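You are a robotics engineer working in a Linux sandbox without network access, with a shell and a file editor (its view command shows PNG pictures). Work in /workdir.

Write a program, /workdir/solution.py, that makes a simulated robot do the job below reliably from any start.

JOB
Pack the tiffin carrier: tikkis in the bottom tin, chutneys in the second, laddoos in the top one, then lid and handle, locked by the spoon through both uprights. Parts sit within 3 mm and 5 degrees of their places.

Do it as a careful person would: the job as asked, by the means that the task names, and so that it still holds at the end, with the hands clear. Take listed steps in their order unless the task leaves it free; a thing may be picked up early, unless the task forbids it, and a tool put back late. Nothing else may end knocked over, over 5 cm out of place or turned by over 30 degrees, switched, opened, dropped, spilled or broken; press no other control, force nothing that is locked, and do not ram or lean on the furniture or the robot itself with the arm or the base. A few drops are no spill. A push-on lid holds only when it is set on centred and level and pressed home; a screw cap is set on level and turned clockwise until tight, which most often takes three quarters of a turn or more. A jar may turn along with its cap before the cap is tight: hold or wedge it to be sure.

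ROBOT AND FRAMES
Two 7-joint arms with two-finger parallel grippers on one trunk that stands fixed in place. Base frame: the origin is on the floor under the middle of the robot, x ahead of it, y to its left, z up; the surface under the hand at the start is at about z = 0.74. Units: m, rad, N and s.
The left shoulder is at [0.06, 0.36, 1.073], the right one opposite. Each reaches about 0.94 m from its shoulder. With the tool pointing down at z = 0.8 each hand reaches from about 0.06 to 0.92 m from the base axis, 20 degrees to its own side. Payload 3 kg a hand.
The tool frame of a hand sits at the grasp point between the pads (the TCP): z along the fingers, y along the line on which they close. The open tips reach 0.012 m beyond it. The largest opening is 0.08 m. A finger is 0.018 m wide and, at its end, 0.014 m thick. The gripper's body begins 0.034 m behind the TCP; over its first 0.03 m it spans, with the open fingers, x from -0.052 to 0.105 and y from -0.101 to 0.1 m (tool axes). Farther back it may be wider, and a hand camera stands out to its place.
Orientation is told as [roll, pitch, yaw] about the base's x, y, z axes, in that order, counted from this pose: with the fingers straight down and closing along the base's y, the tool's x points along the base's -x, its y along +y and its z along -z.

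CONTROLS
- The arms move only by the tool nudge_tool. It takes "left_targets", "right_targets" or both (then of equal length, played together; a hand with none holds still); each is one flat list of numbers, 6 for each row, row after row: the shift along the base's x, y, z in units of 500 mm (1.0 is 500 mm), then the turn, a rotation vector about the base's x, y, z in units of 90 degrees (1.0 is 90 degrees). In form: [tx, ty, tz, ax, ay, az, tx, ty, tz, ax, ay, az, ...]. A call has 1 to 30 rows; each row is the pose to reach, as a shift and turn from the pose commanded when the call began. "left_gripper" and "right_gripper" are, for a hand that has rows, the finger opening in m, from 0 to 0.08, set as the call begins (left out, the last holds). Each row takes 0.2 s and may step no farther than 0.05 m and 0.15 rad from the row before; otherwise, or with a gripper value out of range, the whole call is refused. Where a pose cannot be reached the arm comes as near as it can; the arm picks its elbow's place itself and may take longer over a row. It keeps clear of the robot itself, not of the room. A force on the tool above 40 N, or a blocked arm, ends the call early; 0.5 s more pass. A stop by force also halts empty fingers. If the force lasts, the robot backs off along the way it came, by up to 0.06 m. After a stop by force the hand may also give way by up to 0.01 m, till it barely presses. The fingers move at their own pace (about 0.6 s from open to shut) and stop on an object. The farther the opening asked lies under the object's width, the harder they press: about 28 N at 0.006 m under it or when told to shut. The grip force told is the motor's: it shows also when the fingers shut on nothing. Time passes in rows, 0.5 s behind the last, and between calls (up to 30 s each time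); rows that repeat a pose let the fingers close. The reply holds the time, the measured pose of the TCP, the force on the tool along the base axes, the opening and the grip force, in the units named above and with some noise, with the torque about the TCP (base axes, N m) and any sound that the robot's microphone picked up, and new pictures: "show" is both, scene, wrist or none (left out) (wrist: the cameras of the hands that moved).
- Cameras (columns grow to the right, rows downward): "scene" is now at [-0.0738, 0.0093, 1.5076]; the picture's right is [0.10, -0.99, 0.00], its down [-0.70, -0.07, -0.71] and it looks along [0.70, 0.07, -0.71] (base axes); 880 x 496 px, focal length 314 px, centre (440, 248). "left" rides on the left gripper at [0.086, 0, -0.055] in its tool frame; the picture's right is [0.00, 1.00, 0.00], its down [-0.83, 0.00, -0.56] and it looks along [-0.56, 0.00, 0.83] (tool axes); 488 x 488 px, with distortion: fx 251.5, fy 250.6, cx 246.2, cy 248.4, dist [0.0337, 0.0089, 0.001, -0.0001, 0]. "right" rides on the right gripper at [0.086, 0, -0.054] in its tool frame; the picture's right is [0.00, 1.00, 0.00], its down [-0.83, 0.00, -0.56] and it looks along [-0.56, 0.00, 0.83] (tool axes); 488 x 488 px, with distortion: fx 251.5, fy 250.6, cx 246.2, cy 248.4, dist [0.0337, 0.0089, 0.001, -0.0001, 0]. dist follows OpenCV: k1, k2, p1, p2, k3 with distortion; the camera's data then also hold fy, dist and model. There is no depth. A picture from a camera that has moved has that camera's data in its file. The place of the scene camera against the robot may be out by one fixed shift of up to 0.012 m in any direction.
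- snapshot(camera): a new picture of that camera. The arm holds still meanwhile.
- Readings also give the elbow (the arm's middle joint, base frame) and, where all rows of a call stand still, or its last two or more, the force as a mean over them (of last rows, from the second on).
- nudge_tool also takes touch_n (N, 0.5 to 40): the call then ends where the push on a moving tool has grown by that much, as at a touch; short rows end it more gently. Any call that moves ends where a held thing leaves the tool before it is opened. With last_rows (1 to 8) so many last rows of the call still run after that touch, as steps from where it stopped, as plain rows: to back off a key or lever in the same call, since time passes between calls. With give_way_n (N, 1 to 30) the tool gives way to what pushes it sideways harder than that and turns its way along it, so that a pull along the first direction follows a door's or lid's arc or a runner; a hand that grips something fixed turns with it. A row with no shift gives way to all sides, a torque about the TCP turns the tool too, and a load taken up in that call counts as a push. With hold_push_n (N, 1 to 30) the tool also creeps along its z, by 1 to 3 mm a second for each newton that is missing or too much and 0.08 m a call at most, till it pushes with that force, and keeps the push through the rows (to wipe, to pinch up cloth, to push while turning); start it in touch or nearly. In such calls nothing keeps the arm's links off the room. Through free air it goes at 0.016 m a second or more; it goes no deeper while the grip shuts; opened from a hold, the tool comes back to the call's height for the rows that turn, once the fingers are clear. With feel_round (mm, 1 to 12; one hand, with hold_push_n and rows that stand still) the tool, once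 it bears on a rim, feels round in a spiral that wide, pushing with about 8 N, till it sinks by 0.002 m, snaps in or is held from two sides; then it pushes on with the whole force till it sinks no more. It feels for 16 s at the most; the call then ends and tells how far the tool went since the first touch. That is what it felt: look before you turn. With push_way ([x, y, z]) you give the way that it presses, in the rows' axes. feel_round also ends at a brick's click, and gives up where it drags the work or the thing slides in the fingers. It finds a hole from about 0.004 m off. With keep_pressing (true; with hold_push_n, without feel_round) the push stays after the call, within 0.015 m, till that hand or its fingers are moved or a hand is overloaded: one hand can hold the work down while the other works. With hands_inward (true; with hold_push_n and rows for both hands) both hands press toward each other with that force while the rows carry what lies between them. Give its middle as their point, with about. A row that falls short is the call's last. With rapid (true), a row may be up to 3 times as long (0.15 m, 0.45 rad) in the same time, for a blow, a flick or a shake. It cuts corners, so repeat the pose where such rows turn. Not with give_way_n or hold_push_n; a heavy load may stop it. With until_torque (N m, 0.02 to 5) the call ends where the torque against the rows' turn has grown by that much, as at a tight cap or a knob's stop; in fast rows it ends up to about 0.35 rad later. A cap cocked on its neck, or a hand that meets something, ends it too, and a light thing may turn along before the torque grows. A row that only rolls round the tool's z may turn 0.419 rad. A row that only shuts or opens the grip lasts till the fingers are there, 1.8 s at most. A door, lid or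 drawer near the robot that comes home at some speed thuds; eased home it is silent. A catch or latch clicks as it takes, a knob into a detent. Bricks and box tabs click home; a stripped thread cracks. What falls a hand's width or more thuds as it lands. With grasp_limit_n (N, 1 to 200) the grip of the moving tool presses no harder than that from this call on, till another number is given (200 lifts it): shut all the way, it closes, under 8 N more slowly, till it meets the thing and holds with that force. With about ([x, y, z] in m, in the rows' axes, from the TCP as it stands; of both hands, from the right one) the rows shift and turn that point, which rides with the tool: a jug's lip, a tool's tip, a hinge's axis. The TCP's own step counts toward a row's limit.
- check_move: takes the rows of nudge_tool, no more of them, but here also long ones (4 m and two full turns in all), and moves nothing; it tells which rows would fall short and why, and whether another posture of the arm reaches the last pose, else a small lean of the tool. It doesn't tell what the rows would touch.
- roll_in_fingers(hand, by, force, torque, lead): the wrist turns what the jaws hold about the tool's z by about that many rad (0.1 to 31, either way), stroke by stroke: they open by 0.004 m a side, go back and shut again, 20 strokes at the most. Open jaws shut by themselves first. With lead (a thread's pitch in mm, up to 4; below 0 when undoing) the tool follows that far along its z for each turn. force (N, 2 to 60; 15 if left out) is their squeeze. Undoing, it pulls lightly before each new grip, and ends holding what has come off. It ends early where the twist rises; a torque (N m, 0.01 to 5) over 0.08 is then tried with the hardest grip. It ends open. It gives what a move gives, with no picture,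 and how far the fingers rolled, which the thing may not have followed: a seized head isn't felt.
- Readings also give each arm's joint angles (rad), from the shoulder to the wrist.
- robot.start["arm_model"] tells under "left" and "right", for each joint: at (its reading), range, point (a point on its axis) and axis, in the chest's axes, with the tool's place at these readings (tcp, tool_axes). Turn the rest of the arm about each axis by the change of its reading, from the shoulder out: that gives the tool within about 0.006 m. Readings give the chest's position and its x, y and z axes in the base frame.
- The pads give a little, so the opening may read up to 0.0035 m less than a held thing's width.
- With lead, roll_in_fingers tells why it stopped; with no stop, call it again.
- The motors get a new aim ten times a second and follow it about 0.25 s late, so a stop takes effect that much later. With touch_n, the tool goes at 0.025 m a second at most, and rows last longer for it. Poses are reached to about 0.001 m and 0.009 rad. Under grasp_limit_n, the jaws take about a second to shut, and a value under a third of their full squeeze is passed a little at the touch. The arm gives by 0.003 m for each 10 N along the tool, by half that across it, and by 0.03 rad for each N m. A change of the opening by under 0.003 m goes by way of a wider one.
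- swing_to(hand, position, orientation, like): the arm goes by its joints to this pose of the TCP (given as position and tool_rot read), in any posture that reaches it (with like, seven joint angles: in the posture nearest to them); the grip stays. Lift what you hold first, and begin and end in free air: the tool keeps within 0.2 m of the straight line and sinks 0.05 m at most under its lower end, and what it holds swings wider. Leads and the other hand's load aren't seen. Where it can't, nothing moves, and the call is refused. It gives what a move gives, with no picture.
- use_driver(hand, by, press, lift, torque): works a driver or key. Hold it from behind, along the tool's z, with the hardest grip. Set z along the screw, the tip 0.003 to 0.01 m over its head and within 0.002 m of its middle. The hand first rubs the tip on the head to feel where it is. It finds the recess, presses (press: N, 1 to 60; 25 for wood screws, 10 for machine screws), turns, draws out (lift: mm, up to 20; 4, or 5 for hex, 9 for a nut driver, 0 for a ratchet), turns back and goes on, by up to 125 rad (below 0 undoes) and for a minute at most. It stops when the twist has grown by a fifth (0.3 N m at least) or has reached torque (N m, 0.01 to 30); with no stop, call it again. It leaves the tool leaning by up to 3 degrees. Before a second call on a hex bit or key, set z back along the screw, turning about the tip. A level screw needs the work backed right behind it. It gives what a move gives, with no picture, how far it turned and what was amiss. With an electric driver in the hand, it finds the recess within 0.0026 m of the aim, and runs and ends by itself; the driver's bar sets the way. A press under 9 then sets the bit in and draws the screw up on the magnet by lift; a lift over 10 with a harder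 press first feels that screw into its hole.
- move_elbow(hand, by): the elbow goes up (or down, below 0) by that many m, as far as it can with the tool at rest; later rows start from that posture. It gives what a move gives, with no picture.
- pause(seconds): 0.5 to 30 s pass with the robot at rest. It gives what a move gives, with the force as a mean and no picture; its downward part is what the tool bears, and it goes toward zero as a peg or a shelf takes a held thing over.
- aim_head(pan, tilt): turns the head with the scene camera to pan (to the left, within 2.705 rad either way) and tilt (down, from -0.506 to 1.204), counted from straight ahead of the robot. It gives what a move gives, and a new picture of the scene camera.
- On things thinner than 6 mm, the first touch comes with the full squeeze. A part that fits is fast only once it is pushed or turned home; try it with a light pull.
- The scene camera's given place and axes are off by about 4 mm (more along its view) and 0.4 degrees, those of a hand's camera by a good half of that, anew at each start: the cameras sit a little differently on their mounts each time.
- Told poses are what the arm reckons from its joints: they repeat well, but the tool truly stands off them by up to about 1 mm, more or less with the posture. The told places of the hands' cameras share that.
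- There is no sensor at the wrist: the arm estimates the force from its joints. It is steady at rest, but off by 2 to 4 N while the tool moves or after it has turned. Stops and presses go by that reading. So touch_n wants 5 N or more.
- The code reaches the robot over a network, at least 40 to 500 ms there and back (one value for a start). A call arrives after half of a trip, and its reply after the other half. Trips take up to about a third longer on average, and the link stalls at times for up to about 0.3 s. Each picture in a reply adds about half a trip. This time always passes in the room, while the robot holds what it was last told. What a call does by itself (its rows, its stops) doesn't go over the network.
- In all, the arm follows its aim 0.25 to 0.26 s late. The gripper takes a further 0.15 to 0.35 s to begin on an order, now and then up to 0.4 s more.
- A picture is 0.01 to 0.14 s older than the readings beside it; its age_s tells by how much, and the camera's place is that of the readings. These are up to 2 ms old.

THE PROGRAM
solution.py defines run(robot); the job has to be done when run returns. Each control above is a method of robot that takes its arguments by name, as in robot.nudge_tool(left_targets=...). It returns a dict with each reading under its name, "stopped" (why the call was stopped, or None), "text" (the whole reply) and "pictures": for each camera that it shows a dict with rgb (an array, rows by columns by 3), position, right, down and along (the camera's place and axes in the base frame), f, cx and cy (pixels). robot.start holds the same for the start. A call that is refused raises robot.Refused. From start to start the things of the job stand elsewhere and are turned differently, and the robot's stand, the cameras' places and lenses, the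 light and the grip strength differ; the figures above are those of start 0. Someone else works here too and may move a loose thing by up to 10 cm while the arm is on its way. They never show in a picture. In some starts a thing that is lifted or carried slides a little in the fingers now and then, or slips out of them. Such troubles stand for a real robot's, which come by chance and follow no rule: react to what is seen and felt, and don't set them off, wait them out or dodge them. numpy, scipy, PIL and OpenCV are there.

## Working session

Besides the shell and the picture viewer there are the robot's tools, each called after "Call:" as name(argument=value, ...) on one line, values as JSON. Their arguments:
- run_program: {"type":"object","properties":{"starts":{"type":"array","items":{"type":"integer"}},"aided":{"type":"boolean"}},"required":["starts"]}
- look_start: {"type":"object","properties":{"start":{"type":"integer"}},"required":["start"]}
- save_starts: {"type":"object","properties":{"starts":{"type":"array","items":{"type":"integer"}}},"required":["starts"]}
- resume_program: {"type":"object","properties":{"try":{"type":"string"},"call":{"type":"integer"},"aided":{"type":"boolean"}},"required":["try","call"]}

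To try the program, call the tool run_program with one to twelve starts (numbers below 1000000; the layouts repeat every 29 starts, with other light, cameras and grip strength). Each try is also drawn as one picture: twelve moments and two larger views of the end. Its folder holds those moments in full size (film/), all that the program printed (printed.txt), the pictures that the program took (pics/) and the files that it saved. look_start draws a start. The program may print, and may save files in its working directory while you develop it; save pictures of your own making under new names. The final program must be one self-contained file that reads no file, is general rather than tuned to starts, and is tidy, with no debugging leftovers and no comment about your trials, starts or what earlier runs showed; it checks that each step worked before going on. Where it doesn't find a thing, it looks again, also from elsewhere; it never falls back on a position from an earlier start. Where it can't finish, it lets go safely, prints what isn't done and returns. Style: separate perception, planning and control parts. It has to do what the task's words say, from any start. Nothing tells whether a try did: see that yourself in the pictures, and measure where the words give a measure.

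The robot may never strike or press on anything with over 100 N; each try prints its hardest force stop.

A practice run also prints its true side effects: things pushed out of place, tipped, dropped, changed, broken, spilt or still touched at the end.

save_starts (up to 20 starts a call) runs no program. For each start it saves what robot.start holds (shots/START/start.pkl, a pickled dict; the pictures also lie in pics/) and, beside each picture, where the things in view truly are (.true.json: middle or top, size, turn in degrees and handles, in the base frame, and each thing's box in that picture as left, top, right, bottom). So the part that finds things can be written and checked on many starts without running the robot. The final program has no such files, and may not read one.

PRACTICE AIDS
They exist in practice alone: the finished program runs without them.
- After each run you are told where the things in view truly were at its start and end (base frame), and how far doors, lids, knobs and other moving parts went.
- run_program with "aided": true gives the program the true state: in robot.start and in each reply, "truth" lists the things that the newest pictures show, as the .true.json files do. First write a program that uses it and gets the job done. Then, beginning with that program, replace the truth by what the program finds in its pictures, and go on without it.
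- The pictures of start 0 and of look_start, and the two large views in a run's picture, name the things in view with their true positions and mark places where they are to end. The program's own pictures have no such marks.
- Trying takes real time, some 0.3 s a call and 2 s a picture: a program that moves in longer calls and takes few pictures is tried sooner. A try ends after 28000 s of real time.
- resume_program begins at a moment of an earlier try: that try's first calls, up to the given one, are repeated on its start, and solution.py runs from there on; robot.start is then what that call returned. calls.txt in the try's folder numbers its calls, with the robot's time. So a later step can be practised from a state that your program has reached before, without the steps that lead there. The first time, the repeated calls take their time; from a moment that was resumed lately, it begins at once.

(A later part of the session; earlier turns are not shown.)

```bash
cd /workdir && cat src/00_head.py src/20_camera.py src/30_shapes.py
```

```text
"""Packs a three-tin tiffin carrier with two arms.

The file has four parts: perception (pictures to poses), planning (poses to
reachable, collision-free hand poses), control (hand poses to robot calls) and
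the job itself, which runs the steps in order and checks each of them.
Poses are 4x4 matrices in the base frame; units are m, rad and N.
"""
import itertools
from functools import partial

import cv2
import numpy as np
from scipy import fft, ndimage
from scipy.optimize import least_squares
from scipy.spatial import cKDTree
from scipy.spatial.transform import Rotation

# ============================================================================
# Geometry
# ============================================================================

X, Y, Z = np.eye(3)
DEG = np.pi / 180
TOOL_DOWN = np.diag([-1.0, 1.0, -1.0])


def norm(v):
    return np.sqrt(np.einsum("...i,...i", v, v))


def unit(v):
    v = np.asarray(v, float)
    return v / np.maximum(norm(v), 1e-12)[..., None]


def turn(vector):
    """Rotation matrix of a rotation vector."""
    return Rotation.from_rotvec(vector).as_matrix()


def turn_vector(matrix):
    return Rotation.from_matrix(matrix).as_rotvec()


def turn_onto(a, b):
    """The smallest rotation that takes direction a to direction b."""
    axis = np.cross(a, b)
    if norm(axis) < 1e-9:
        return np.eye(3) if a @ b > 0 else turn(np.pi * unit(np.cross(a, X + 0.1 * Y)))
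    return turn(unit(axis) * np.arctan2(norm(axis), a @ b))


def heading(angle):
    return np.stack([np.cos(angle), np.sin(angle), np.zeros_like(angle)], -1)


def bearing(v):
    return np.arctan2(v[..., 1], v[..., 0])


def wrap(angle, period=2 * np.pi):
    return (angle + period / 2) % period - period / 2


def make_pose(position=(0, 0, 0), rotation=None):
    pose = np.eye(4)
    pose[:3, 3] = position
    if rotation is not None:
        pose[:3, :3] = rotation
    return pose


def level_pose(position, yaw=0.0):
    return make_pose(position, turn(yaw * Z))


def inverse(pose):
    return make_pose(-pose[:3, :3].T @ pose[:3, 3], pose[:3, :3].T)


def apply(pose, points):
    return np.asarray(points, float) @ pose[:3, :3].T + pose[:3, 3]


def shifted(pose, shift):
    return make_pose(pose[:3, 3] + shift, pose[:3, :3])


def stepped(pose, step):
    """The pose shifted by step[:3] and turned about its own origin by step[3:]."""
    return make_pose(pose[:3, 3] + step[:3], turn(step[3:]) @ pose[:3, :3])


def step_between(a, b):
    return np.r_[b[:3, 3] - a[:3, 3], turn_vector(b[:3, :3] @ a[:3, :3].T)]


def blend(a, b, share):
    return stepped(a, share * step_between(a, b))


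def tilt_of(pose):
    return np.arccos(np.clip(pose[2, 2], -1, 1))


def flat_distance(a, b):
    return norm(a[:2, 3] - b[:2, 3])


# ============================================================================
# Perception: cameras
# ============================================================================

HAND_SILHOUETTE = [  # boxes in the tool frame: x, y beyond the finger's face, z
    ((-0.010, 0.010), (-0.001, 0.016), (-0.007, 0.013)),
    ((-0.011, 0.011), (0.006, 0.023), (-0.020, -0.005)),
    ((-0.012, 0.012), (0.004, 0.028), (-0.036, -0.018)),
]


def colour_mask(rgb, tint):
    """1 where a picture has a food's colour, 0 elsewhere, and a half on the outline between."""
    red, green, blue = np.moveaxis(cv2.GaussianBlur(rgb.astype(np.float32), (0, 0), 0.6), 2, 0)
    if tint == "green":
        excess, core = green - (red + blue) / 2, 0.8 * green > np.maximum(red, blue) + 2
    elif tint == "red":
        excess, core = red - green, (0.6 * red > green + 3) & (green < 0.25 * red + 0.75 * blue)
    else:
        excess, core = red - blue, (0.56 * red > blue + 3) & (green > 0.33 * red + 0.67 * blue)
    disc = cv2.getStructuringElement(cv2.MORPH_ELLIPSE, (7, 7))
    high = cv2.blur(cv2.dilate(excess * core, disc), (3, 3)) + 4
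    low = cv2.blur(np.minimum(cv2.erode(excess, disc), 0.25 * high), (3, 3))
    mask = np.clip(((excess - low) / np.maximum(high - low, 4) - 0.2) / 0.55, 0, 1)
    core = core.astype(np.uint8)
    return np.maximum(mask * cv2.dilate(core, np.ones((5, 5))), cv2.erode(core, disc))


def camera_pose(picture):
    axes = np.array([picture["right"], picture["down"], picture["along"]], float).T
    return make_pose(picture["position"], Rotation.from_matrix(axes).as_matrix())


class View:
    """One picture with its camera, and the edge maps made from it."""

    def __init__(self, picture, tool=None, opening=0.08):
        self.rgb = np.ascontiguousarray(picture["rgb"], dtype=np.uint8)
        self.size = np.array(self.rgb.shape[1::-1])
        self.told = camera_pose(picture)
        self.focal = np.array([picture["f"], picture.get("fy", picture["f"])], float)
        self.centre = np.array([picture["cx"], picture["cy"]], float)
        self.dist = np.array(picture.get("dist", np.zeros(5)), float)
        self.picture, self.tool, self.opening = picture, tool, opening
        self.blockers = []
        red, green, blue = np.moveaxis(self.rgb.astype(np.float32), 2, 0)
        opponent = np.dstack([(red + green + blue) / 3, 0.6 * (red - blue),
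                              0.7 * (green - (red + blue) / 2)])
        smooth = cv2.GaussianBlur(opponent, (0, 0), 0.6)
        self.gx = cv2.Scharr(smooth, cv2.CV_32F, 1, 0) / 32
        self.gy = cv2.Scharr(smooth, cv2.CV_32F, 0, 1) / 32
        self.noise = max(0.5, float(np.percentile(norm(self.gx), 40)))
        self.correct(np.zeros(6))

    def correct(self, mount_error):
        """Sets the camera's true place from the told one and its mount's error."""
        self.pose = self.told @ stepped(np.eye(4), mount_error)
        self.eye = self.pose[:3, 3]
        self.mount_error, self._free, self._made = mount_error, None, {}

    def tinted(self, tint):
        """The same view, bright where the picture has a food's colour and black elsewhere."""
        if tint is None:
            return self
        if tint not in self._made:
            mask = np.dstack([255 * colour_mask(self.rgb, tint)] * 3)
            view = View({**self.picture, "rgb": mask}, self.tool, self.opening)
            view.correct(self.mount_error)
            view.blockers = self.blockers
            self._made[tint] = view
        return self._made[tint]

    def project(self, points):
        """Pixels of base-frame points; those behind the camera fall outside the picture."""
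        local = (points - self.eye) @ self.pose[:3, :3]
        depth = np.maximum(local[..., 2], 1e-4)
        x, y = np.clip(local[..., 0] / depth, -4, 4), np.clip(local[..., 1] / depth, -4, 4)
        k1, k2, p1, p2, k3 = self.dist
        r2 = x * x + y * y
        gain = 1 + r2 * (k1 + r2 * (k2 + r2 * k3))
        bent = np.stack([x * gain + 2 * p1 * x * y + p2 * (r2 + 2 * x * x),
                         y * gain + p1 * (r2 + 2 * y * y) + 2 * p2 * x * y], -1)
        return bent * self.focal + self.centre

    def camera_rays(self, pixels):
        bent = (np.asarray(pixels, float).reshape(-1, 1, 2) - self.centre) / self.focal
        flat = cv2.undistortPoints(bent, np.eye(3), self.dist).reshape(-1, 2)
        return unit(np.c_[flat, np.ones(len(flat))])

    def rays(self, pixels):
        return self.camera_rays(pixels) @ self.pose[:3, :3].T

    def on_level(self, pixels, z):
        """Where the pixels' rays meet the level plane at height z."""
        rays = self.rays(pixels)
        return self.eye + rays * ((z - self.eye[2]) / np.minimum(rays[:, 2], -1e-3))[:, None]

    def sample(self, image, pixels):
        pixels = np.asarray(pixels, np.float32)
        flat = pixels.reshape(-1, 2)
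        rows = np.zeros((len(flat) // 512 + 1, 512, 2), np.float32)
        rows.reshape(-1, 2)[:len(flat)] = flat
        values = cv2.remap(image, rows, None, cv2.INTER_LINEAR)
        values = values.reshape((-1,) + image.shape[2:])[:len(flat)]
        return values.reshape(pixels.shape[:-1] + image.shape[2:])

    @property
    def free(self):
        """Mask of the pixels that the camera's own hand does not cover."""
        if self._free is None:
            self._free = np.zeros(self.rgb.shape[:2], np.uint8)
            self._free[3:-3, 3:-3] = 255
            if self.tool is not None:
                boxes = [(xs, side * (np.array(ys) + self.opening / 2), zs)
                         for xs, ys, zs in HAND_SILHOUETTE for side in (-1, 1)]
                boxes.append(((-0.02, 0.023), (-0.06, 0.06), (-0.05, -0.0325)))
                for box in boxes:
                    corners = self.project(apply(self.tool, list(itertools.product(*box))))
                    cv2.fillConvexPoly(self._free, cv2.convexHull(corners.astype(np.int32)), 0)
        return self._free

    def shows(self, points, blockers=()):
        """Which points lie in the picture, hidden by neither a hand nor a blocker."""
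        seen = self.sample(self.free, self.project(points)) > 250
        for blocker in [*self.blockers, *blockers]:
            seen &= ~blocker.hides(self.eye, points)
        return seen

    def thin_edges(self):
        """Per pixel: the strength (0 to 1) of an edge through it, and its normal's angle."""
        if "thin" not in self._made:
            xx, yy, xy = (cv2.GaussianBlur((a * b).sum(2), (0, 0), 0.5) for a, b in
                          ((self.gx, self.gx), (self.gy, self.gy), (self.gx, self.gy)))
            angle = 0.5 * np.arctan2(2 * xy, xx - yy)
            size = np.sqrt((self.gx ** 2 + self.gy ** 2).sum(2))
            pixels = np.dstack(np.meshgrid(*map(np.arange, self.size)))
            across = np.dstack([np.cos(angle), np.sin(angle)])
            crest = ((size >= self.sample(size, pixels + across))
                     & (size >= self.sample(size, pixels - across)) & (self.free > 0))
            strength = np.clip((size - 2.5 * self.noise) / 5.0, 0, 1) * crest
            self._made["thin"] = strength.astype(np.float32), angle
        return self._made["thin"]

    def edge_rays(self, left_out=()):
        """The strength of each edge pixel below the horizon, and the rays of its two ends."""
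        strength, angle = self.thin_edges()
        known = np.zeros(strength.shape, np.uint8)
        for edges in left_out:
            known[tuple(np.rint(self.project(edges[:, :3])).astype(int).T[::-1])] = 1
        marked = (strength > 0) & (cv2.dilate(known, np.ones((5, 5))) == 0)
        pixels = np.argwhere(marked)[:, ::-1]
        along = 0.5 * heading(angle[marked] + np.pi / 2)[:, :2]
        rays = np.array([self.rays(pixels - along), self.rays(pixels + along)])
        below = rays[0, :, 2] < -0.2
        return strength[marked][below], rays[:, below]

    def edge_field(self, blur):
        """Edge directions as doubled-angle vectors, spread by blur pixels."""
        if blur not in self._made:
            strength, angle = self.thin_edges()
            field = np.dstack([strength * np.cos(2 * angle), strength * np.sin(2 * angle)])
            field = cv2.GaussianBlur(field, (0, 0), blur) * (2.5 * blur)
            self._made[blur] = field / np.maximum(1, norm(field) ** 0.5)[..., None]
        return self._made[blur]

    def normals(self, points, tangents):
        """Pixels of edge points, and the edge's normals in the picture."""
        pixels = self.project(points)
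        along = unit(self.project(points + 1e-4 * tangents) - pixels)
        return pixels, np.stack([along[..., 1], -along[..., 0]], -1)

    def find_edges(self, pixels, normals, signs, reach):
        """Searches along the normals. Gives each edge's offset and a weight, 0 if none."""
        offsets = np.arange(-reach - 0.5, reach + 0.51, 0.5)
        spots = pixels[:, None] + offsets[:, None] * normals[:, None]
        along = np.stack([-normals[:, 1], normals[:, 0]], -1)[:, None]
        gx, gy = ((self.sample(g, spots + along) + self.sample(g, spots - along)) / 2
                  for g in (self.gx, self.gy))
        nx, ny = normals.T[:, :, None, None]
        across = gx * nx + gy * ny
        size = norm(across)
        before, here, after = size[:, :-2], size[:, 1:-1], size[:, 2:]
        fits = (size > 1.8 * norm(gy * nx - gx * ny)) & (across[..., 0] * signs[:, None] >= 0)
        crest = (here >= before) & (here > after) & fits[:, 1:-1]
        merit = np.sqrt(np.clip(here - 2 * self.noise, 0, 25)) * crest
        best = np.argmax(merit * np.exp(-0.7 * (offsets[1:-1] / reach) ** 2), 1)
        before, here, after, crest = (a[np.arange(len(best)), best]
                                      for a in (before, here, after, crest))
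        fine = 0.25 * (before - after) / np.minimum(before - 2 * here + after, -1e-6)
        weight = np.clip((here - 2 * self.noise) / 3.0, 0, 1) * crest
        return offsets[1:-1][best] + np.clip(fine, -0.5, 0.5), weight


# ============================================================================
# Perception: fitting edge models
# ============================================================================
# A set of edges is an array with a row per point: position, tangent and sign.
# With sign 1 the picture is brighter to the left of the tangent, with -1 to
# its right; 0 leaves it open.

def line_edges(a, b, spacing=0.002, sign=0):
    a, b = np.array(a, float), np.array(b, float)
    count = max(1, round(norm(b - a) / spacing))
    points = a + np.outer((np.arange(count) + 0.5) / count, b - a)
    return np.c_[points, np.tile(unit(b - a), (count, 1)), np.full(count, sign)]


def chain_edges(corners, spacing=0.002, sign=0):
    return np.vstack([line_edges(a, b, spacing, sign) for a, b in zip(corners, corners[1:])])


def ring_edges(radius, z, count=120, sign=0):
    angles = np.arange(count) * 2 * np.pi / count
    return np.c_[radius * heading(angles) + z * Z, heading(angles + np.pi / 2),
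                 np.full(count, sign)]


def moved_edges(pose, edges):
    return np.c_[apply(pose, edges[:, :3]), edges[:, 3:6] @ pose[:3, :3].T, edges[:, 6]]


def visible_edges(model, pose, view, blockers=()):
    """The model's edges that the view can show, in the base frame."""
    edges = moved_edges(pose, model(apply(inverse(pose), view.eye)))
    return edges[view.shows(edges[:, :3], blockers)]


def match_edges(view, edges, origin, reach):
    """Each edge point's offset in pixels, its weight, and its change per step of pose."""
    points = edges[:, :3]
    pixels, normals = view.normals(points, edges[:, 3:6])
    offsets, weights = view.find_edges(pixels, normals, edges[:, 6], reach)
    moved = view.project(points + 1e-5 * np.eye(3)[:, None]) - pixels
    slopes = (moved * normals).sum(-1).T / 1e-5
    return offsets, weights, np.c_[slopes, np.cross(points - origin, slopes)]


def robust_step(offsets, weights, slopes, scale, away, stiffness):
    """The step that best explains the offsets, held back by a prior; also its information."""
    step = np.zeros(slopes.shape[1])
    for _ in range(6):
        trust = weights / (1 + ((offsets - slopes @ step) / scale) ** 2) ** 2
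        information = slopes.T @ (slopes * trust[:, None]) + stiffness
< truncated lines 353-456 >
..., weights, slopes = match_edges(view, moved_edges(make_pose(shift), edges),
                                               view.eye, reach)
        pixels = view.project(points + shift) + offsets[:, None] * normals
        shift = shift + robust_step(offsets, weights, slopes[:, :3], reach,
                                    np.zeros(3), np.eye(3))[0]
    return points[weights > 0.5], pixels[weights > 0.5], normals[weights > 0.5]


def epipolar_errors(a, b, rays_a, rays_b):
    """How far, in pixels, matched rays of two views are from meeting."""
    rays_a, rays_b = rays_a @ a.pose[:3, :3].T, rays_b @ b.pose[:3, :3].T
    plane_a, plane_b = np.cross(rays_a, b.eye - a.eye), np.cross(rays_b, b.eye - a.eye)
    return a.focal[0] * (plane_a * rays_b).sum(1) / np.hypot(norm(plane_a), norm(plane_b))


def match_features(views):
    """Pairs of views with the camera rays of the spots that both show."""
    sift = cv2.SIFT_create(nfeatures=900, contrastThreshold=0.015)
    described = []
    for view in views:
        spots, codes = sift.detectAndCompute(cv2.cvtColor(view.rgb, cv2.COLOR_RGB2GRAY),
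                                             cv2.erode(view.free, np.ones((13, 13))))
        if len(spots) > 10:
            described.append((view, view.camera_rays([s.pt for s in spots] - np.array(0.25)), codes))
    pairs = []
    for (a, rays_a, codes_a), (b, rays_b, codes_b) in itertools.combinations(described, 2):
        matches = [(m.queryIdx, m.trainIdx) for m, n in
                   cv2.BFMatcher().knnMatch(codes_a, codes_b, k=2) if m.distance < 0.75 * n.distance]
        if len(matches) >= 8 and norm(a.eye - b.eye) > 0.03:
            first, second = np.array(matches).T
            good = np.abs(epipolar_errors(a, b, rays_a[first], rays_b[second])) < 3
            pairs.append((a, b, rays_a[first[good]], rays_b[second[good]]))
    return pairs


def calibrate_mount(views):
    """The error of one hand camera's mount, from its own finger pads and the room's features."""
    pads = [(view, *find_pads(view)) for view in views[:4]]
    pairs = match_features(views)

    def errors(mount_error):
        for view in views:
            view.correct(mount_error)
        return np.concatenate(
            [((view.project(points) - pixels) * normals).sum(1) * 0.5
             for view, points, pixels, normals in pads]
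            + [epipolar_errors(*pair) for pair in pairs]
            + [np.repeat(mount_error / MOUNT_SPREAD, 25) * 0.1])

    mount_error = least_squares(errors, np.zeros(6), loss="soft_l1", x_scale=1e-3).x
    mount_error = least_squares(errors, mount_error, loss="cauchy", f_scale=0.35, x_scale=1e-3).x
    errors(mount_error)
    return mount_error


# ============================================================================
# Perception: the shapes of the things
# ============================================================================
# Food has its origin in its middle, everything else in the middle of its
# underside. The uprights, the handle and the spoon lie along their x.

TABLE_Z, MAT_Z, REST_Z = 0.740, 0.752, 0.764
TIN_RADIUS, TIN_WALL, TIN_HEIGHT, LID_HEIGHT = 0.066, 0.0025, 0.048, 0.018
TIN_FLOOR, TIN_PITCH, FRAME_FLOOR = 0.003, 0.042, 0.003
FRAME_RADIUS, UPRIGHT_X, UPRIGHT_TOP, HOLE_Z = 0.072, 0.070, 0.168, 0.153
GRIP_Z, GRIP_RADIUS = 0.0385, 0.008
STEM_HALF, STEM_WIDTH, STEM_HEIGHT = 0.0905, 0.008, 0.003
BOWL_LENGTH, BOWL_DEPTH = 0.046, 0.0055
CARD_SLOPE = np.array([np.sin(30 * DEG), 0, np.cos(30 * DEG)])
CLOCKWISE = np.array([(1, 1), (1, -1), (-1, -1), (-1, 1), (1, 1)])


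def ticks(low, high, spacing):
    return np.linspace(low, high, int(np.ceil((high - low) / spacing)) + 1)


class Box:
    """A solid block between two corners."""

    def __init__(self, a, b):
        self.low, self.high = np.minimum(a, b), np.maximum(a, b)

    def hides(self, eye, points):
        sight = eye - points + 1e-12
        a, b = (self.low + 2e-4 - points) / sight, (self.high - 2e-4 - points) / sight
        return np.minimum(a, b).max(-1).clip(0) < np.maximum(a, b).min(-1).clip(None, 1)

    def skin(self, spacing=0.0015):
        axes = [ticks(low, high, spacing) for low, high in zip(self.low, self.high)]
        faces = [np.meshgrid(*[a[[0, -1]] if k == flat else a for k, a in enumerate(axes)])
                 for flat in range(3)]
        return np.vstack([np.reshape(face, (3, -1)).T for face in faces])


class Cup:
    """An upright round wall, closed by a floor at some height."""

    def __init__(self, radius, low, high, floor, wall=0.0):
        self.radius, self.low, self.high, self.floor, self.wall = radius, low, high, floor, wall

    def hides(self, eye, points):
        sight = eye - points + 1e-12
        start, way = points[..., :2], sight[..., :2]
        a, b = (way ** 2).sum(-1), (start * way).sum(-1)
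        square = b * b - a * ((start ** 2).sum(-1) - self.radius ** 2)
        share = (self.floor - points[..., 2]) / sight[..., 2]
        hidden = (share > 0) & (share < 1) & (norm(start + share[..., None] * way) < self.radius)
        for side in (-1, 1):
            share = (-b + side * np.sqrt(square.clip(0))) / a
            z = points[..., 2] + share * sight[..., 2]
            hidden |= (square > 0) & (share > 0) & (share < 1) & (z > self.low) & (z < self.high)
        return hidden

    def skin(self, spacing=0.0015):
        rings = [(r, self.floor) for r in ticks(0, self.radius, spacing)]
        rings += itertools.product({self.radius - self.wall / 2, self.radius + self.wall / 2},
                                   ticks(self.low, self.high, max(spacing, 0.005)))
        return revolved(rings, spacing)


def revolved(rings, spacing=0.003):
    """Points on rings given as (radius, height)."""
    return np.vstack([ring_edges(r, z, int(2 * np.pi * r / spacing) + 1)[:, :3] for r, z in rings])


def outline_edges(points, eye, spacing=0.002, sign=0):
    """The outline of a convex body, given by points on it. Sign 1: it is the brighter side."""
    local = (points - eye) @ turn_onto(Z, unit(eye - points.mean(0)))
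    flat = (local[:, :2] / -local[:, 2:]).astype(np.float32)
    hull = cv2.convexHull(1000 * flat, returnPoints=False).ravel()
    corners = points[np.r_[hull, hull[0]]]
    lengths = np.r_[0, np.cumsum(norm(np.diff(flat[np.r_[hull, hull[0]]], axis=0)))]
    marks = ticks(0, lengths[-1], spacing / -local[:, 2].mean())
    ends = np.stack([np.interp(marks, lengths, column) for column in corners.T], -1)
    return np.c_[(ends[1:] + ends[:-1]) / 2, unit(np.diff(ends, axis=0)),
                 np.full(len(ends) - 1, sign)]


def plate_model(chains, thickness, spacing=0.002, sign=0):
    """A plate's silhouette as a function of the eye; the plate lies to the chains' left."""
    middle = np.vstack([chain_edges(np.array(chain, float), spacing, sign) for chain in chains])
    outward = np.cross(middle[:, 3:6], thickness)

    def silhouette(eye):
        sight, edges = eye - middle[:, :3], middle.copy()
        facing = np.sign(sight @ thickness)
        edges[:, :3] -= np.outer(facing * np.sign((outward * sight).sum(1)), thickness / 2)
        edges[:, 6] *= facing
        return edges

    return silhouette


class Shape:
    """What a kind of thing looks like and the room that it takes."""

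    def __init__(self, name, solids, all_edges, tint=None):
        self.name, self.solids, self.all_edges, self.tint = name, solids, all_edges, tint
        self.skin = np.vstack([solid.skin() for solid in solids]).astype(np.float32)

    def hides(self, eye, points):
        return np.any([solid.hides(eye, points) for solid in self.solids], 0)

    def edges(self, eye):
        edges = self.all_edges(eye)
        return edges[~self.hides(eye, edges[:, :3])]


def tin_shape(name, height):
    rim = height - 0.0008
    rings = np.vstack([ring_edges(0.0659, rim, sign=1), ring_edges(0.0637, rim, sign=-1),
                       ring_edges(TIN_RADIUS, 0.006, 60), ring_edges(0.0596, TIN_FLOOR, 60, sign=1)])

    def all_edges(eye):
        half = np.arccos(min(1, TIN_RADIUS / max(norm(eye[:2]), 1e-6)))
        sides = TIN_RADIUS * heading(bearing(eye) + np.array([-half, half] if half > 0.4 else []))
        return np.vstack([rings, *(line_edges(side + 0.008 * Z, side + height * Z, 0.004)
                                   for side in sides)])

    return Shape(name, [Cup(TIN_RADIUS - TIN_WALL / 2, 0.0, rim - 2e-4, 0.002, TIN_WALL)], all_edges)


def uprights_model(low):
    """The uprights from some height up, with their holes."""
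    def model(chains, spacing):
        return plate_model([[(side * UPRIGHT_X, y, z) for y, z in chain]
                            for chain in chains for side in (-1, 1)], 0.0025 * X, spacing)

    half = 0.00915
    sides = model([[(half, low), (half, 0.145)], [(-half, 0.145), (-half, low)]], 0.004)
    tip = [(half, 0.145), (half, 0.161), (0.00375, UPRIGHT_TOP)]
    tips = model([tip + [(-y, z) for y, z in tip[::-1]], CLOCKWISE * (0.0056, 0.003) + (0, HOLE_Z)],
                 0.0015)
    return lambda eye: np.vstack([sides(eye), tips(eye)])


def frame_shape():
    rings = np.vstack([ring_edges(0.0693, 0.0055, 90), ring_edges(0.066, 0.0055, 90),
                       ring_edges(0.0633, FRAME_FLOOR, 90)])
    posts = [Box((side * 0.06875, -half, low), (side * 0.07125, half, high)) for side in (-1, 1)
             for half, low, high in [(0.009, 0, 0.150), (0.009, 0.156, 0.161),
                                     (0.0037, 0.160, UPRIGHT_TOP)]]
    return Shape("frame", [Cup(0.068, 0, 0.005, 0.002), *posts],
                 lambda eye: np.vstack([rings, UPRIGHTS(eye)]))


def handle_shape():
    quarter = np.array([(0.080, 0.011), (0.0788, 0.0138), (0.076, 0.015)])
    outline = np.vstack([quarter, quarter[::-1] * (-1, 1), -quarter, quarter[::-1] * (1, -1),
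                         quarter[:1]])
    slots = [CLOCKWISE * (0.0024, 0.0104) + (side * UPRIGHT_X, 0) for side in (-1, 1)]
    plate = plate_model([[(x, y, 0.00125) for x, y in chain] for chain in (outline, *slots)],
                        0.0025 * Z)
    grip = revolved([(GRIP_RADIUS, -0.045), (GRIP_RADIUS, 0.045)], 0.002)[:, ::-1] + GRIP_Z * Z
    solids = [Box((-0.067, -0.015, 0), (0.067, 0.015, 0.0025)),
              Box((-0.045, -0.0056, GRIP_Z - 0.0056), (0.045, 0.0056, GRIP_Z + 0.0056)),
              *(Box((side * 0.073, -0.012, 0), (side * 0.079, 0.012, 0.0025)) for side in (-1, 1))]
    return Shape("handle", solids, lambda eye: np.vstack([plate(eye), outline_edges(grip, eye)]))


def spoon_shape():
    """The spoon; its origin is under the middle of the stem, and x points to the tip."""
    side = np.array([(0.002 - STEM_HALF, -STEM_WIDTH / 2), (STEM_HALF - 0.008, -STEM_WIDTH / 2),
                     (STEM_HALF, -0.0015)])
    stem = plate_model([[(x, y, STEM_HEIGHT / 2) for x, y in [*side, *side[::-1] * (1, -1)]]],
                       STEM_HEIGHT * Z, 0.003)
    bowl = revolved([(0.023, STEM_HEIGHT), (0.0225, 0.001), (0.016, -0.0025), (0.003, -0.005)])
    bowl = bowl * (1, 0.71, 1) - (STEM_HALF + 0.023) * X

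    def all_edges(eye):
        outline = outline_edges(bowl, eye, 0.001)
        return np.vstack([stem(eye), outline[outline[:, 0] < -STEM_HALF - 0.002]])

    return Shape("spoon", [Box((-STEM_HALF, -0.004, 0), (STEM_HALF - 0.008, 0.004, STEM_HEIGHT)),
                           Box((-0.129, -0.011, 0.0005), (-0.098, 0.011, 0.0025))], all_edges)


def card_shape():
    """The standing instruction card; x points from the middle of its foot to its back."""
    rows = [line_edges(up * CARD_SLOPE - half * Y, up * CARD_SLOPE + half * Y, 0.008)
            for up, half in [(0.004, 0.21), (0.012, 0.2), (0.0995, 0.2), (0.187, 0.2)]]
    columns = [line_edges(y * Y + 0.012 * CARD_SLOPE, y * Y + 0.27 * CARD_SLOPE, 0.008)
               for y in (-0.21, -0.201, -0.1005, 0, 0.1005, 0.201, 0.21)]
    layers = [Box((z * np.tan(30 * DEG) + 0.002, -0.209, z - 0.02), (0.16, 0.209, z))
              for z in ticks(0.02, 0.26, 0.02)]
    return Shape("card", layers, lambda eye: np.vstack(rows + columns))


def mat_shape(width, rests=()):
    """A mat, with the wooden rests that are fixed on it."""
    outline = [(0.155 * x, width / 2 * y, 0.006) for x, y in CLOCKWISE[::-1]]
    solids = [Box((x - 0.018, y - 0.004, 0), (x + 0.018, y + 0.004, REST_Z - TABLE_Z))
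              for x, y in rests]
    solids.append(Box((-0.155, -width / 2, 0), (0.155, width / 2, MAT_Z - TABLE_Z)))
    return Shape("mat", solids, plate_model([outline], 0.012 * Z, 0.006, sign=-1))


class FoodShape(Shape):
    """A round piece of food, known by the outline of its coloured part."""

    def __init__(self, name, tint, height, profile, coloured_from):
        """The profile lists (radius, height) from the foot to the top."""
        self.radius, self.height = max(r for r, _ in profile), height
        super().__init__(name, [Cup(self.radius, -height / 2, height / 2, height / 2)], None, tint)
        rings = chain_edges([(r, z, 0) for r, z in [*profile, (0, height / 2)]], 0.001)[:, :2]
        self.skin = revolved(rings, 0.0015)
        self.coloured = revolved([(r, z) for r, z in profile if z >= coloured_from])

    def edges(self, eye):
        return outline_edges(self.coloured, eye, 0.003, sign=1)


TIN, LID = tin_shape("tin", TIN_HEIGHT), tin_shape("lid", LID_HEIGHT)
UPRIGHTS = uprights_model(0.012)
FRAME, HANDLE, SPOON = frame_shape(), handle_shape(), spoon_shape()
FRAME_TOP = Shape("frame", FRAME.solids, uprights_model(0.12))
CARD = card_shape()
SPOON_RESTS, HANDLE_RESTS = [(0.113, -0.094), (0.113, 0.030)], [(0.038, -0.099), (0.038, 0.010)]
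MATS = [mat_shape(0.33, SPOON_RESTS + HANDLE_RESTS), mat_shape(0.31)]
TIKKI = FoodShape("tikki", "orange", 0.017, [
    (0.018, -0.0085), (0.0203, -0.0065), (0.0213, -0.0025), (0.0213, 0.0025), (0.0203, 0.0065),
    (0.018, 0.0085)], -1)
LADDOO = FoodShape("laddoo", "orange", 0.033, [
    (0.013, -0.0163), (0.0178, -0.003), *(0.0167 * heading(np.arange(0, 90, 12) * DEG)[:, :2])], 0)
MINT, TAMARIND = (FoodShape(name, tint, 0.032, [
    (0.020, -0.016), (0.0243, 0.0055), (0.025, 0.008), (0.0245, 0.0145), (0.0232, 0.016)], 0.005)
    for name, tint in [("mint chutney", "green"), ("tamarind chutney", "red")])

STACK = [TIN, TIN, TIN, LID, HANDLE, SPOON]
SEAT_HEIGHTS = [0.003, 0.045, 0.087, 0.129, 0.147, 0.150]
SQUARE = CLOCKWISE[:4]
MENU = [{TIKKI: 0.024 * SQUARE},  # per tin: its food, and the food's places as the card shows them
        {MINT: [(0.029, 0.0)], TAMARIND: [(-0.029, 0.0)]},
        {LADDOO: 0.0235 * SQUARE}]


class Thing:
    """A shape at a pose."""

    def __init__(self, shape, pose):
        self.shape, self.pose = shape, pose

    @property
    def position(self):
        return self.pose[:3, 3]

    def hides(self, eye, points):
        back = inverse(self.pose)
        return self.shape.hides(apply(back, eye), apply(back, points))

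    def skin(self):
        return apply(self.pose, self.shape.skin)
```

```bash
cd /workdir && sed -n 240,352p src/20_camera.py
```

```text
    """The step that best explains the offsets, held back by a prior; also its information."""
    step = np.zeros(slopes.shape[1])
    for _ in range(6):
        trust = weights / (1 + ((offsets - slopes @ step) / scale) ** 2) ** 2
        information = slopes.T @ (slopes * trust[:, None]) + stiffness
        step = np.linalg.solve(information, slopes.T @ (trust * offsets) - stiffness @ away)
    return step, information


class Fit:
    """A fitted pose, the share of its visible edges that were found, and how many there were."""

    def __init__(self, pose, support=0.0, count=0, spread=np.ones(6)):
        self.pose, self.support, self.count, self.spread = pose, support, count, spread


def fit_edges(model, pose, views, spread, reaches=(5, 3, 2, 1.5), blockers=()):
    """Refines a pose. The spread is how far it may shift along, and turn about, its own axes."""
    prior, axes = pose, np.kron(np.eye(2), pose[:3, :3])
    stiffness = axes / np.square(spread) @ axes.T
    for reach in reaches:
        shown = [(view, visible_edges(model, pose, view, blockers)) for view in views]
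        found = [match_edges(view, edges, pose[:3, 3], reach)
                 for view, edges in shown if len(edges)]
        if not found:
            return Fit(pose)
        offsets, weights, slopes = (np.concatenate(part) for part in zip(*found))
        step, information = robust_step(offsets, weights, slopes, 0.6 * reach,
                                        step_between(prior, pose), stiffness)
        pose = stepped(pose, step)
    support = np.mean(weights * np.exp(-0.5 * ((offsets - slopes @ step) / 0.8) ** 2))
    return Fit(pose, support, len(offsets), np.sqrt(np.diag(np.linalg.inv(information))))


def rank_poses(model, poses, views, blur=1.5, blockers=(), most=120):
    """Sorts poses, all near the first, by how well the model's edges lie on the pictures'."""
    poses = np.asarray(poses)
    scores = np.zeros(len(poses))
    for view in views:
        edges = model(apply(inverse(poses[0]), view.eye))
        for blocker in blockers:
            edges = edges[~blocker.hides(view.eye, apply(poses[0], edges[:, :3]))]
        edges = edges[::max(1, len(edges) // most)]
        rotations = poses[:, :3, :3].transpose(0, 2, 1)
        pixels, normals = view.normals(edges[:, :3] @ rotations + poses[:, None, :3, 3],
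                                       edges[:, 3:6] @ rotations)
        field = view.sample(view.edge_field(blur), pixels)
        nx, ny = normals[..., 0], normals[..., 1]
        scores += (field[..., 0] * (nx * nx - ny * ny) + field[..., 1] * 2 * nx * ny).sum(1)
    return poses[np.argsort(-scores)]


def pose_grid(pose, **spans):
    """The pose and a grid round it; spans are (half width, step) for x, y, z, rx, ry, rz."""
    ticks = []
    for name in ("x", "y", "z", "rx", "ry", "rz"):
        half, step = spans.get(name, (0, 1))
        ticks.append(np.arange(-round(half / step), round(half / step) + 1) * step)
    steps = np.vstack([np.zeros(6), list(itertools.product(*ticks))])
    moves = np.tile(np.eye(4), (len(steps), 1, 1))
    moves[:, :3, :3], moves[:, :3, 3] = turn(steps[:, 3:]), steps[:, :3]
    return pose @ moves


def distinct(poses, count, apart, lever=0.07):
    """The first few poses that differ from one another."""
    kept = []
    for pose in poses[:400]:
        if all(norm(pose[:3, 3] - k[:3, 3]) + lever * np.abs(pose[:3, :3] - k[:3, :3]).max()
               > apart for k in kept):
            kept.append(pose)
        if len(kept) == count:
            break
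    return kept


# ============================================================================
# Perception: calibrating a hand camera's mount
# ============================================================================

MOUNT_SPREAD = np.array([0.003, 0.003, 0.004, 0.004, 0.004, 0.004])


def pad_edges(opening):
    """Outline of the two black finger pads as the hand's camera sees it, in the tool frame."""
    edges = []
    for side in (-1, 1):
        for a, b in [((0.00875, 0.001, 0.0102), (0.00875, 0.008, 0.0102)),
                     ((0.00875, 0.0093, 0.009), (0.00875, 0.0093, -0.004)),
                     ((0.007, 0.00815, -0.005), (-0.004, 0.00815, -0.005)),
                     ((-0.00875, 0.007, -0.00495), (-0.00875, 0.001, -0.0047))]:
            ends = [(x, side * (y + opening / 2), z) for x, y, z in (a, b)]
            edges.append(line_edges(*ends, spacing=0.0007, sign=side))
    return np.vstack(edges)


def find_pads(view):
    """The pads' outline in a picture: its points, and the pixels and normals they appear at."""
    edges = moved_edges(view.tool, pad_edges(view.opening))
    points, signs = edges[:, :3], edges[:, 6]
    shifts = pose_grid(view.pose, x=(0.009, 0.0007), y=(0.009, 0.0007),
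                       z=(0.013, 0.0015))[:, :3, 3] - view.eye
    normals = view.normals(points, edges[:, 3:6])[1]
    grey = cv2.GaussianBlur(view.rgb.mean(2, dtype=np.float32), (0, 0), 1.0)
    pixels = view.project(points + shifts[:, None])
    light, dark = (view.sample(grey, pixels + k * signs[:, None] * normals) for k in (2, -2))
    shift = shifts[np.minimum(np.log((light + 10) / (dark + 10)), 0.6).sum(1).argmax()]
    for reach in (4, 2, 1.5):
        offsets, weights, slopes = match_edges(view, moved_edges(make_pose(shift), edges),
                                               view.eye, reach)
        pixels = view.project(points + shift) + offsets[:, None] * normals
        shift = shift + robust_step(offsets, weights, slopes[:, :3], reach,
                                    np.zeros(3), np.eye(3))[0]
```

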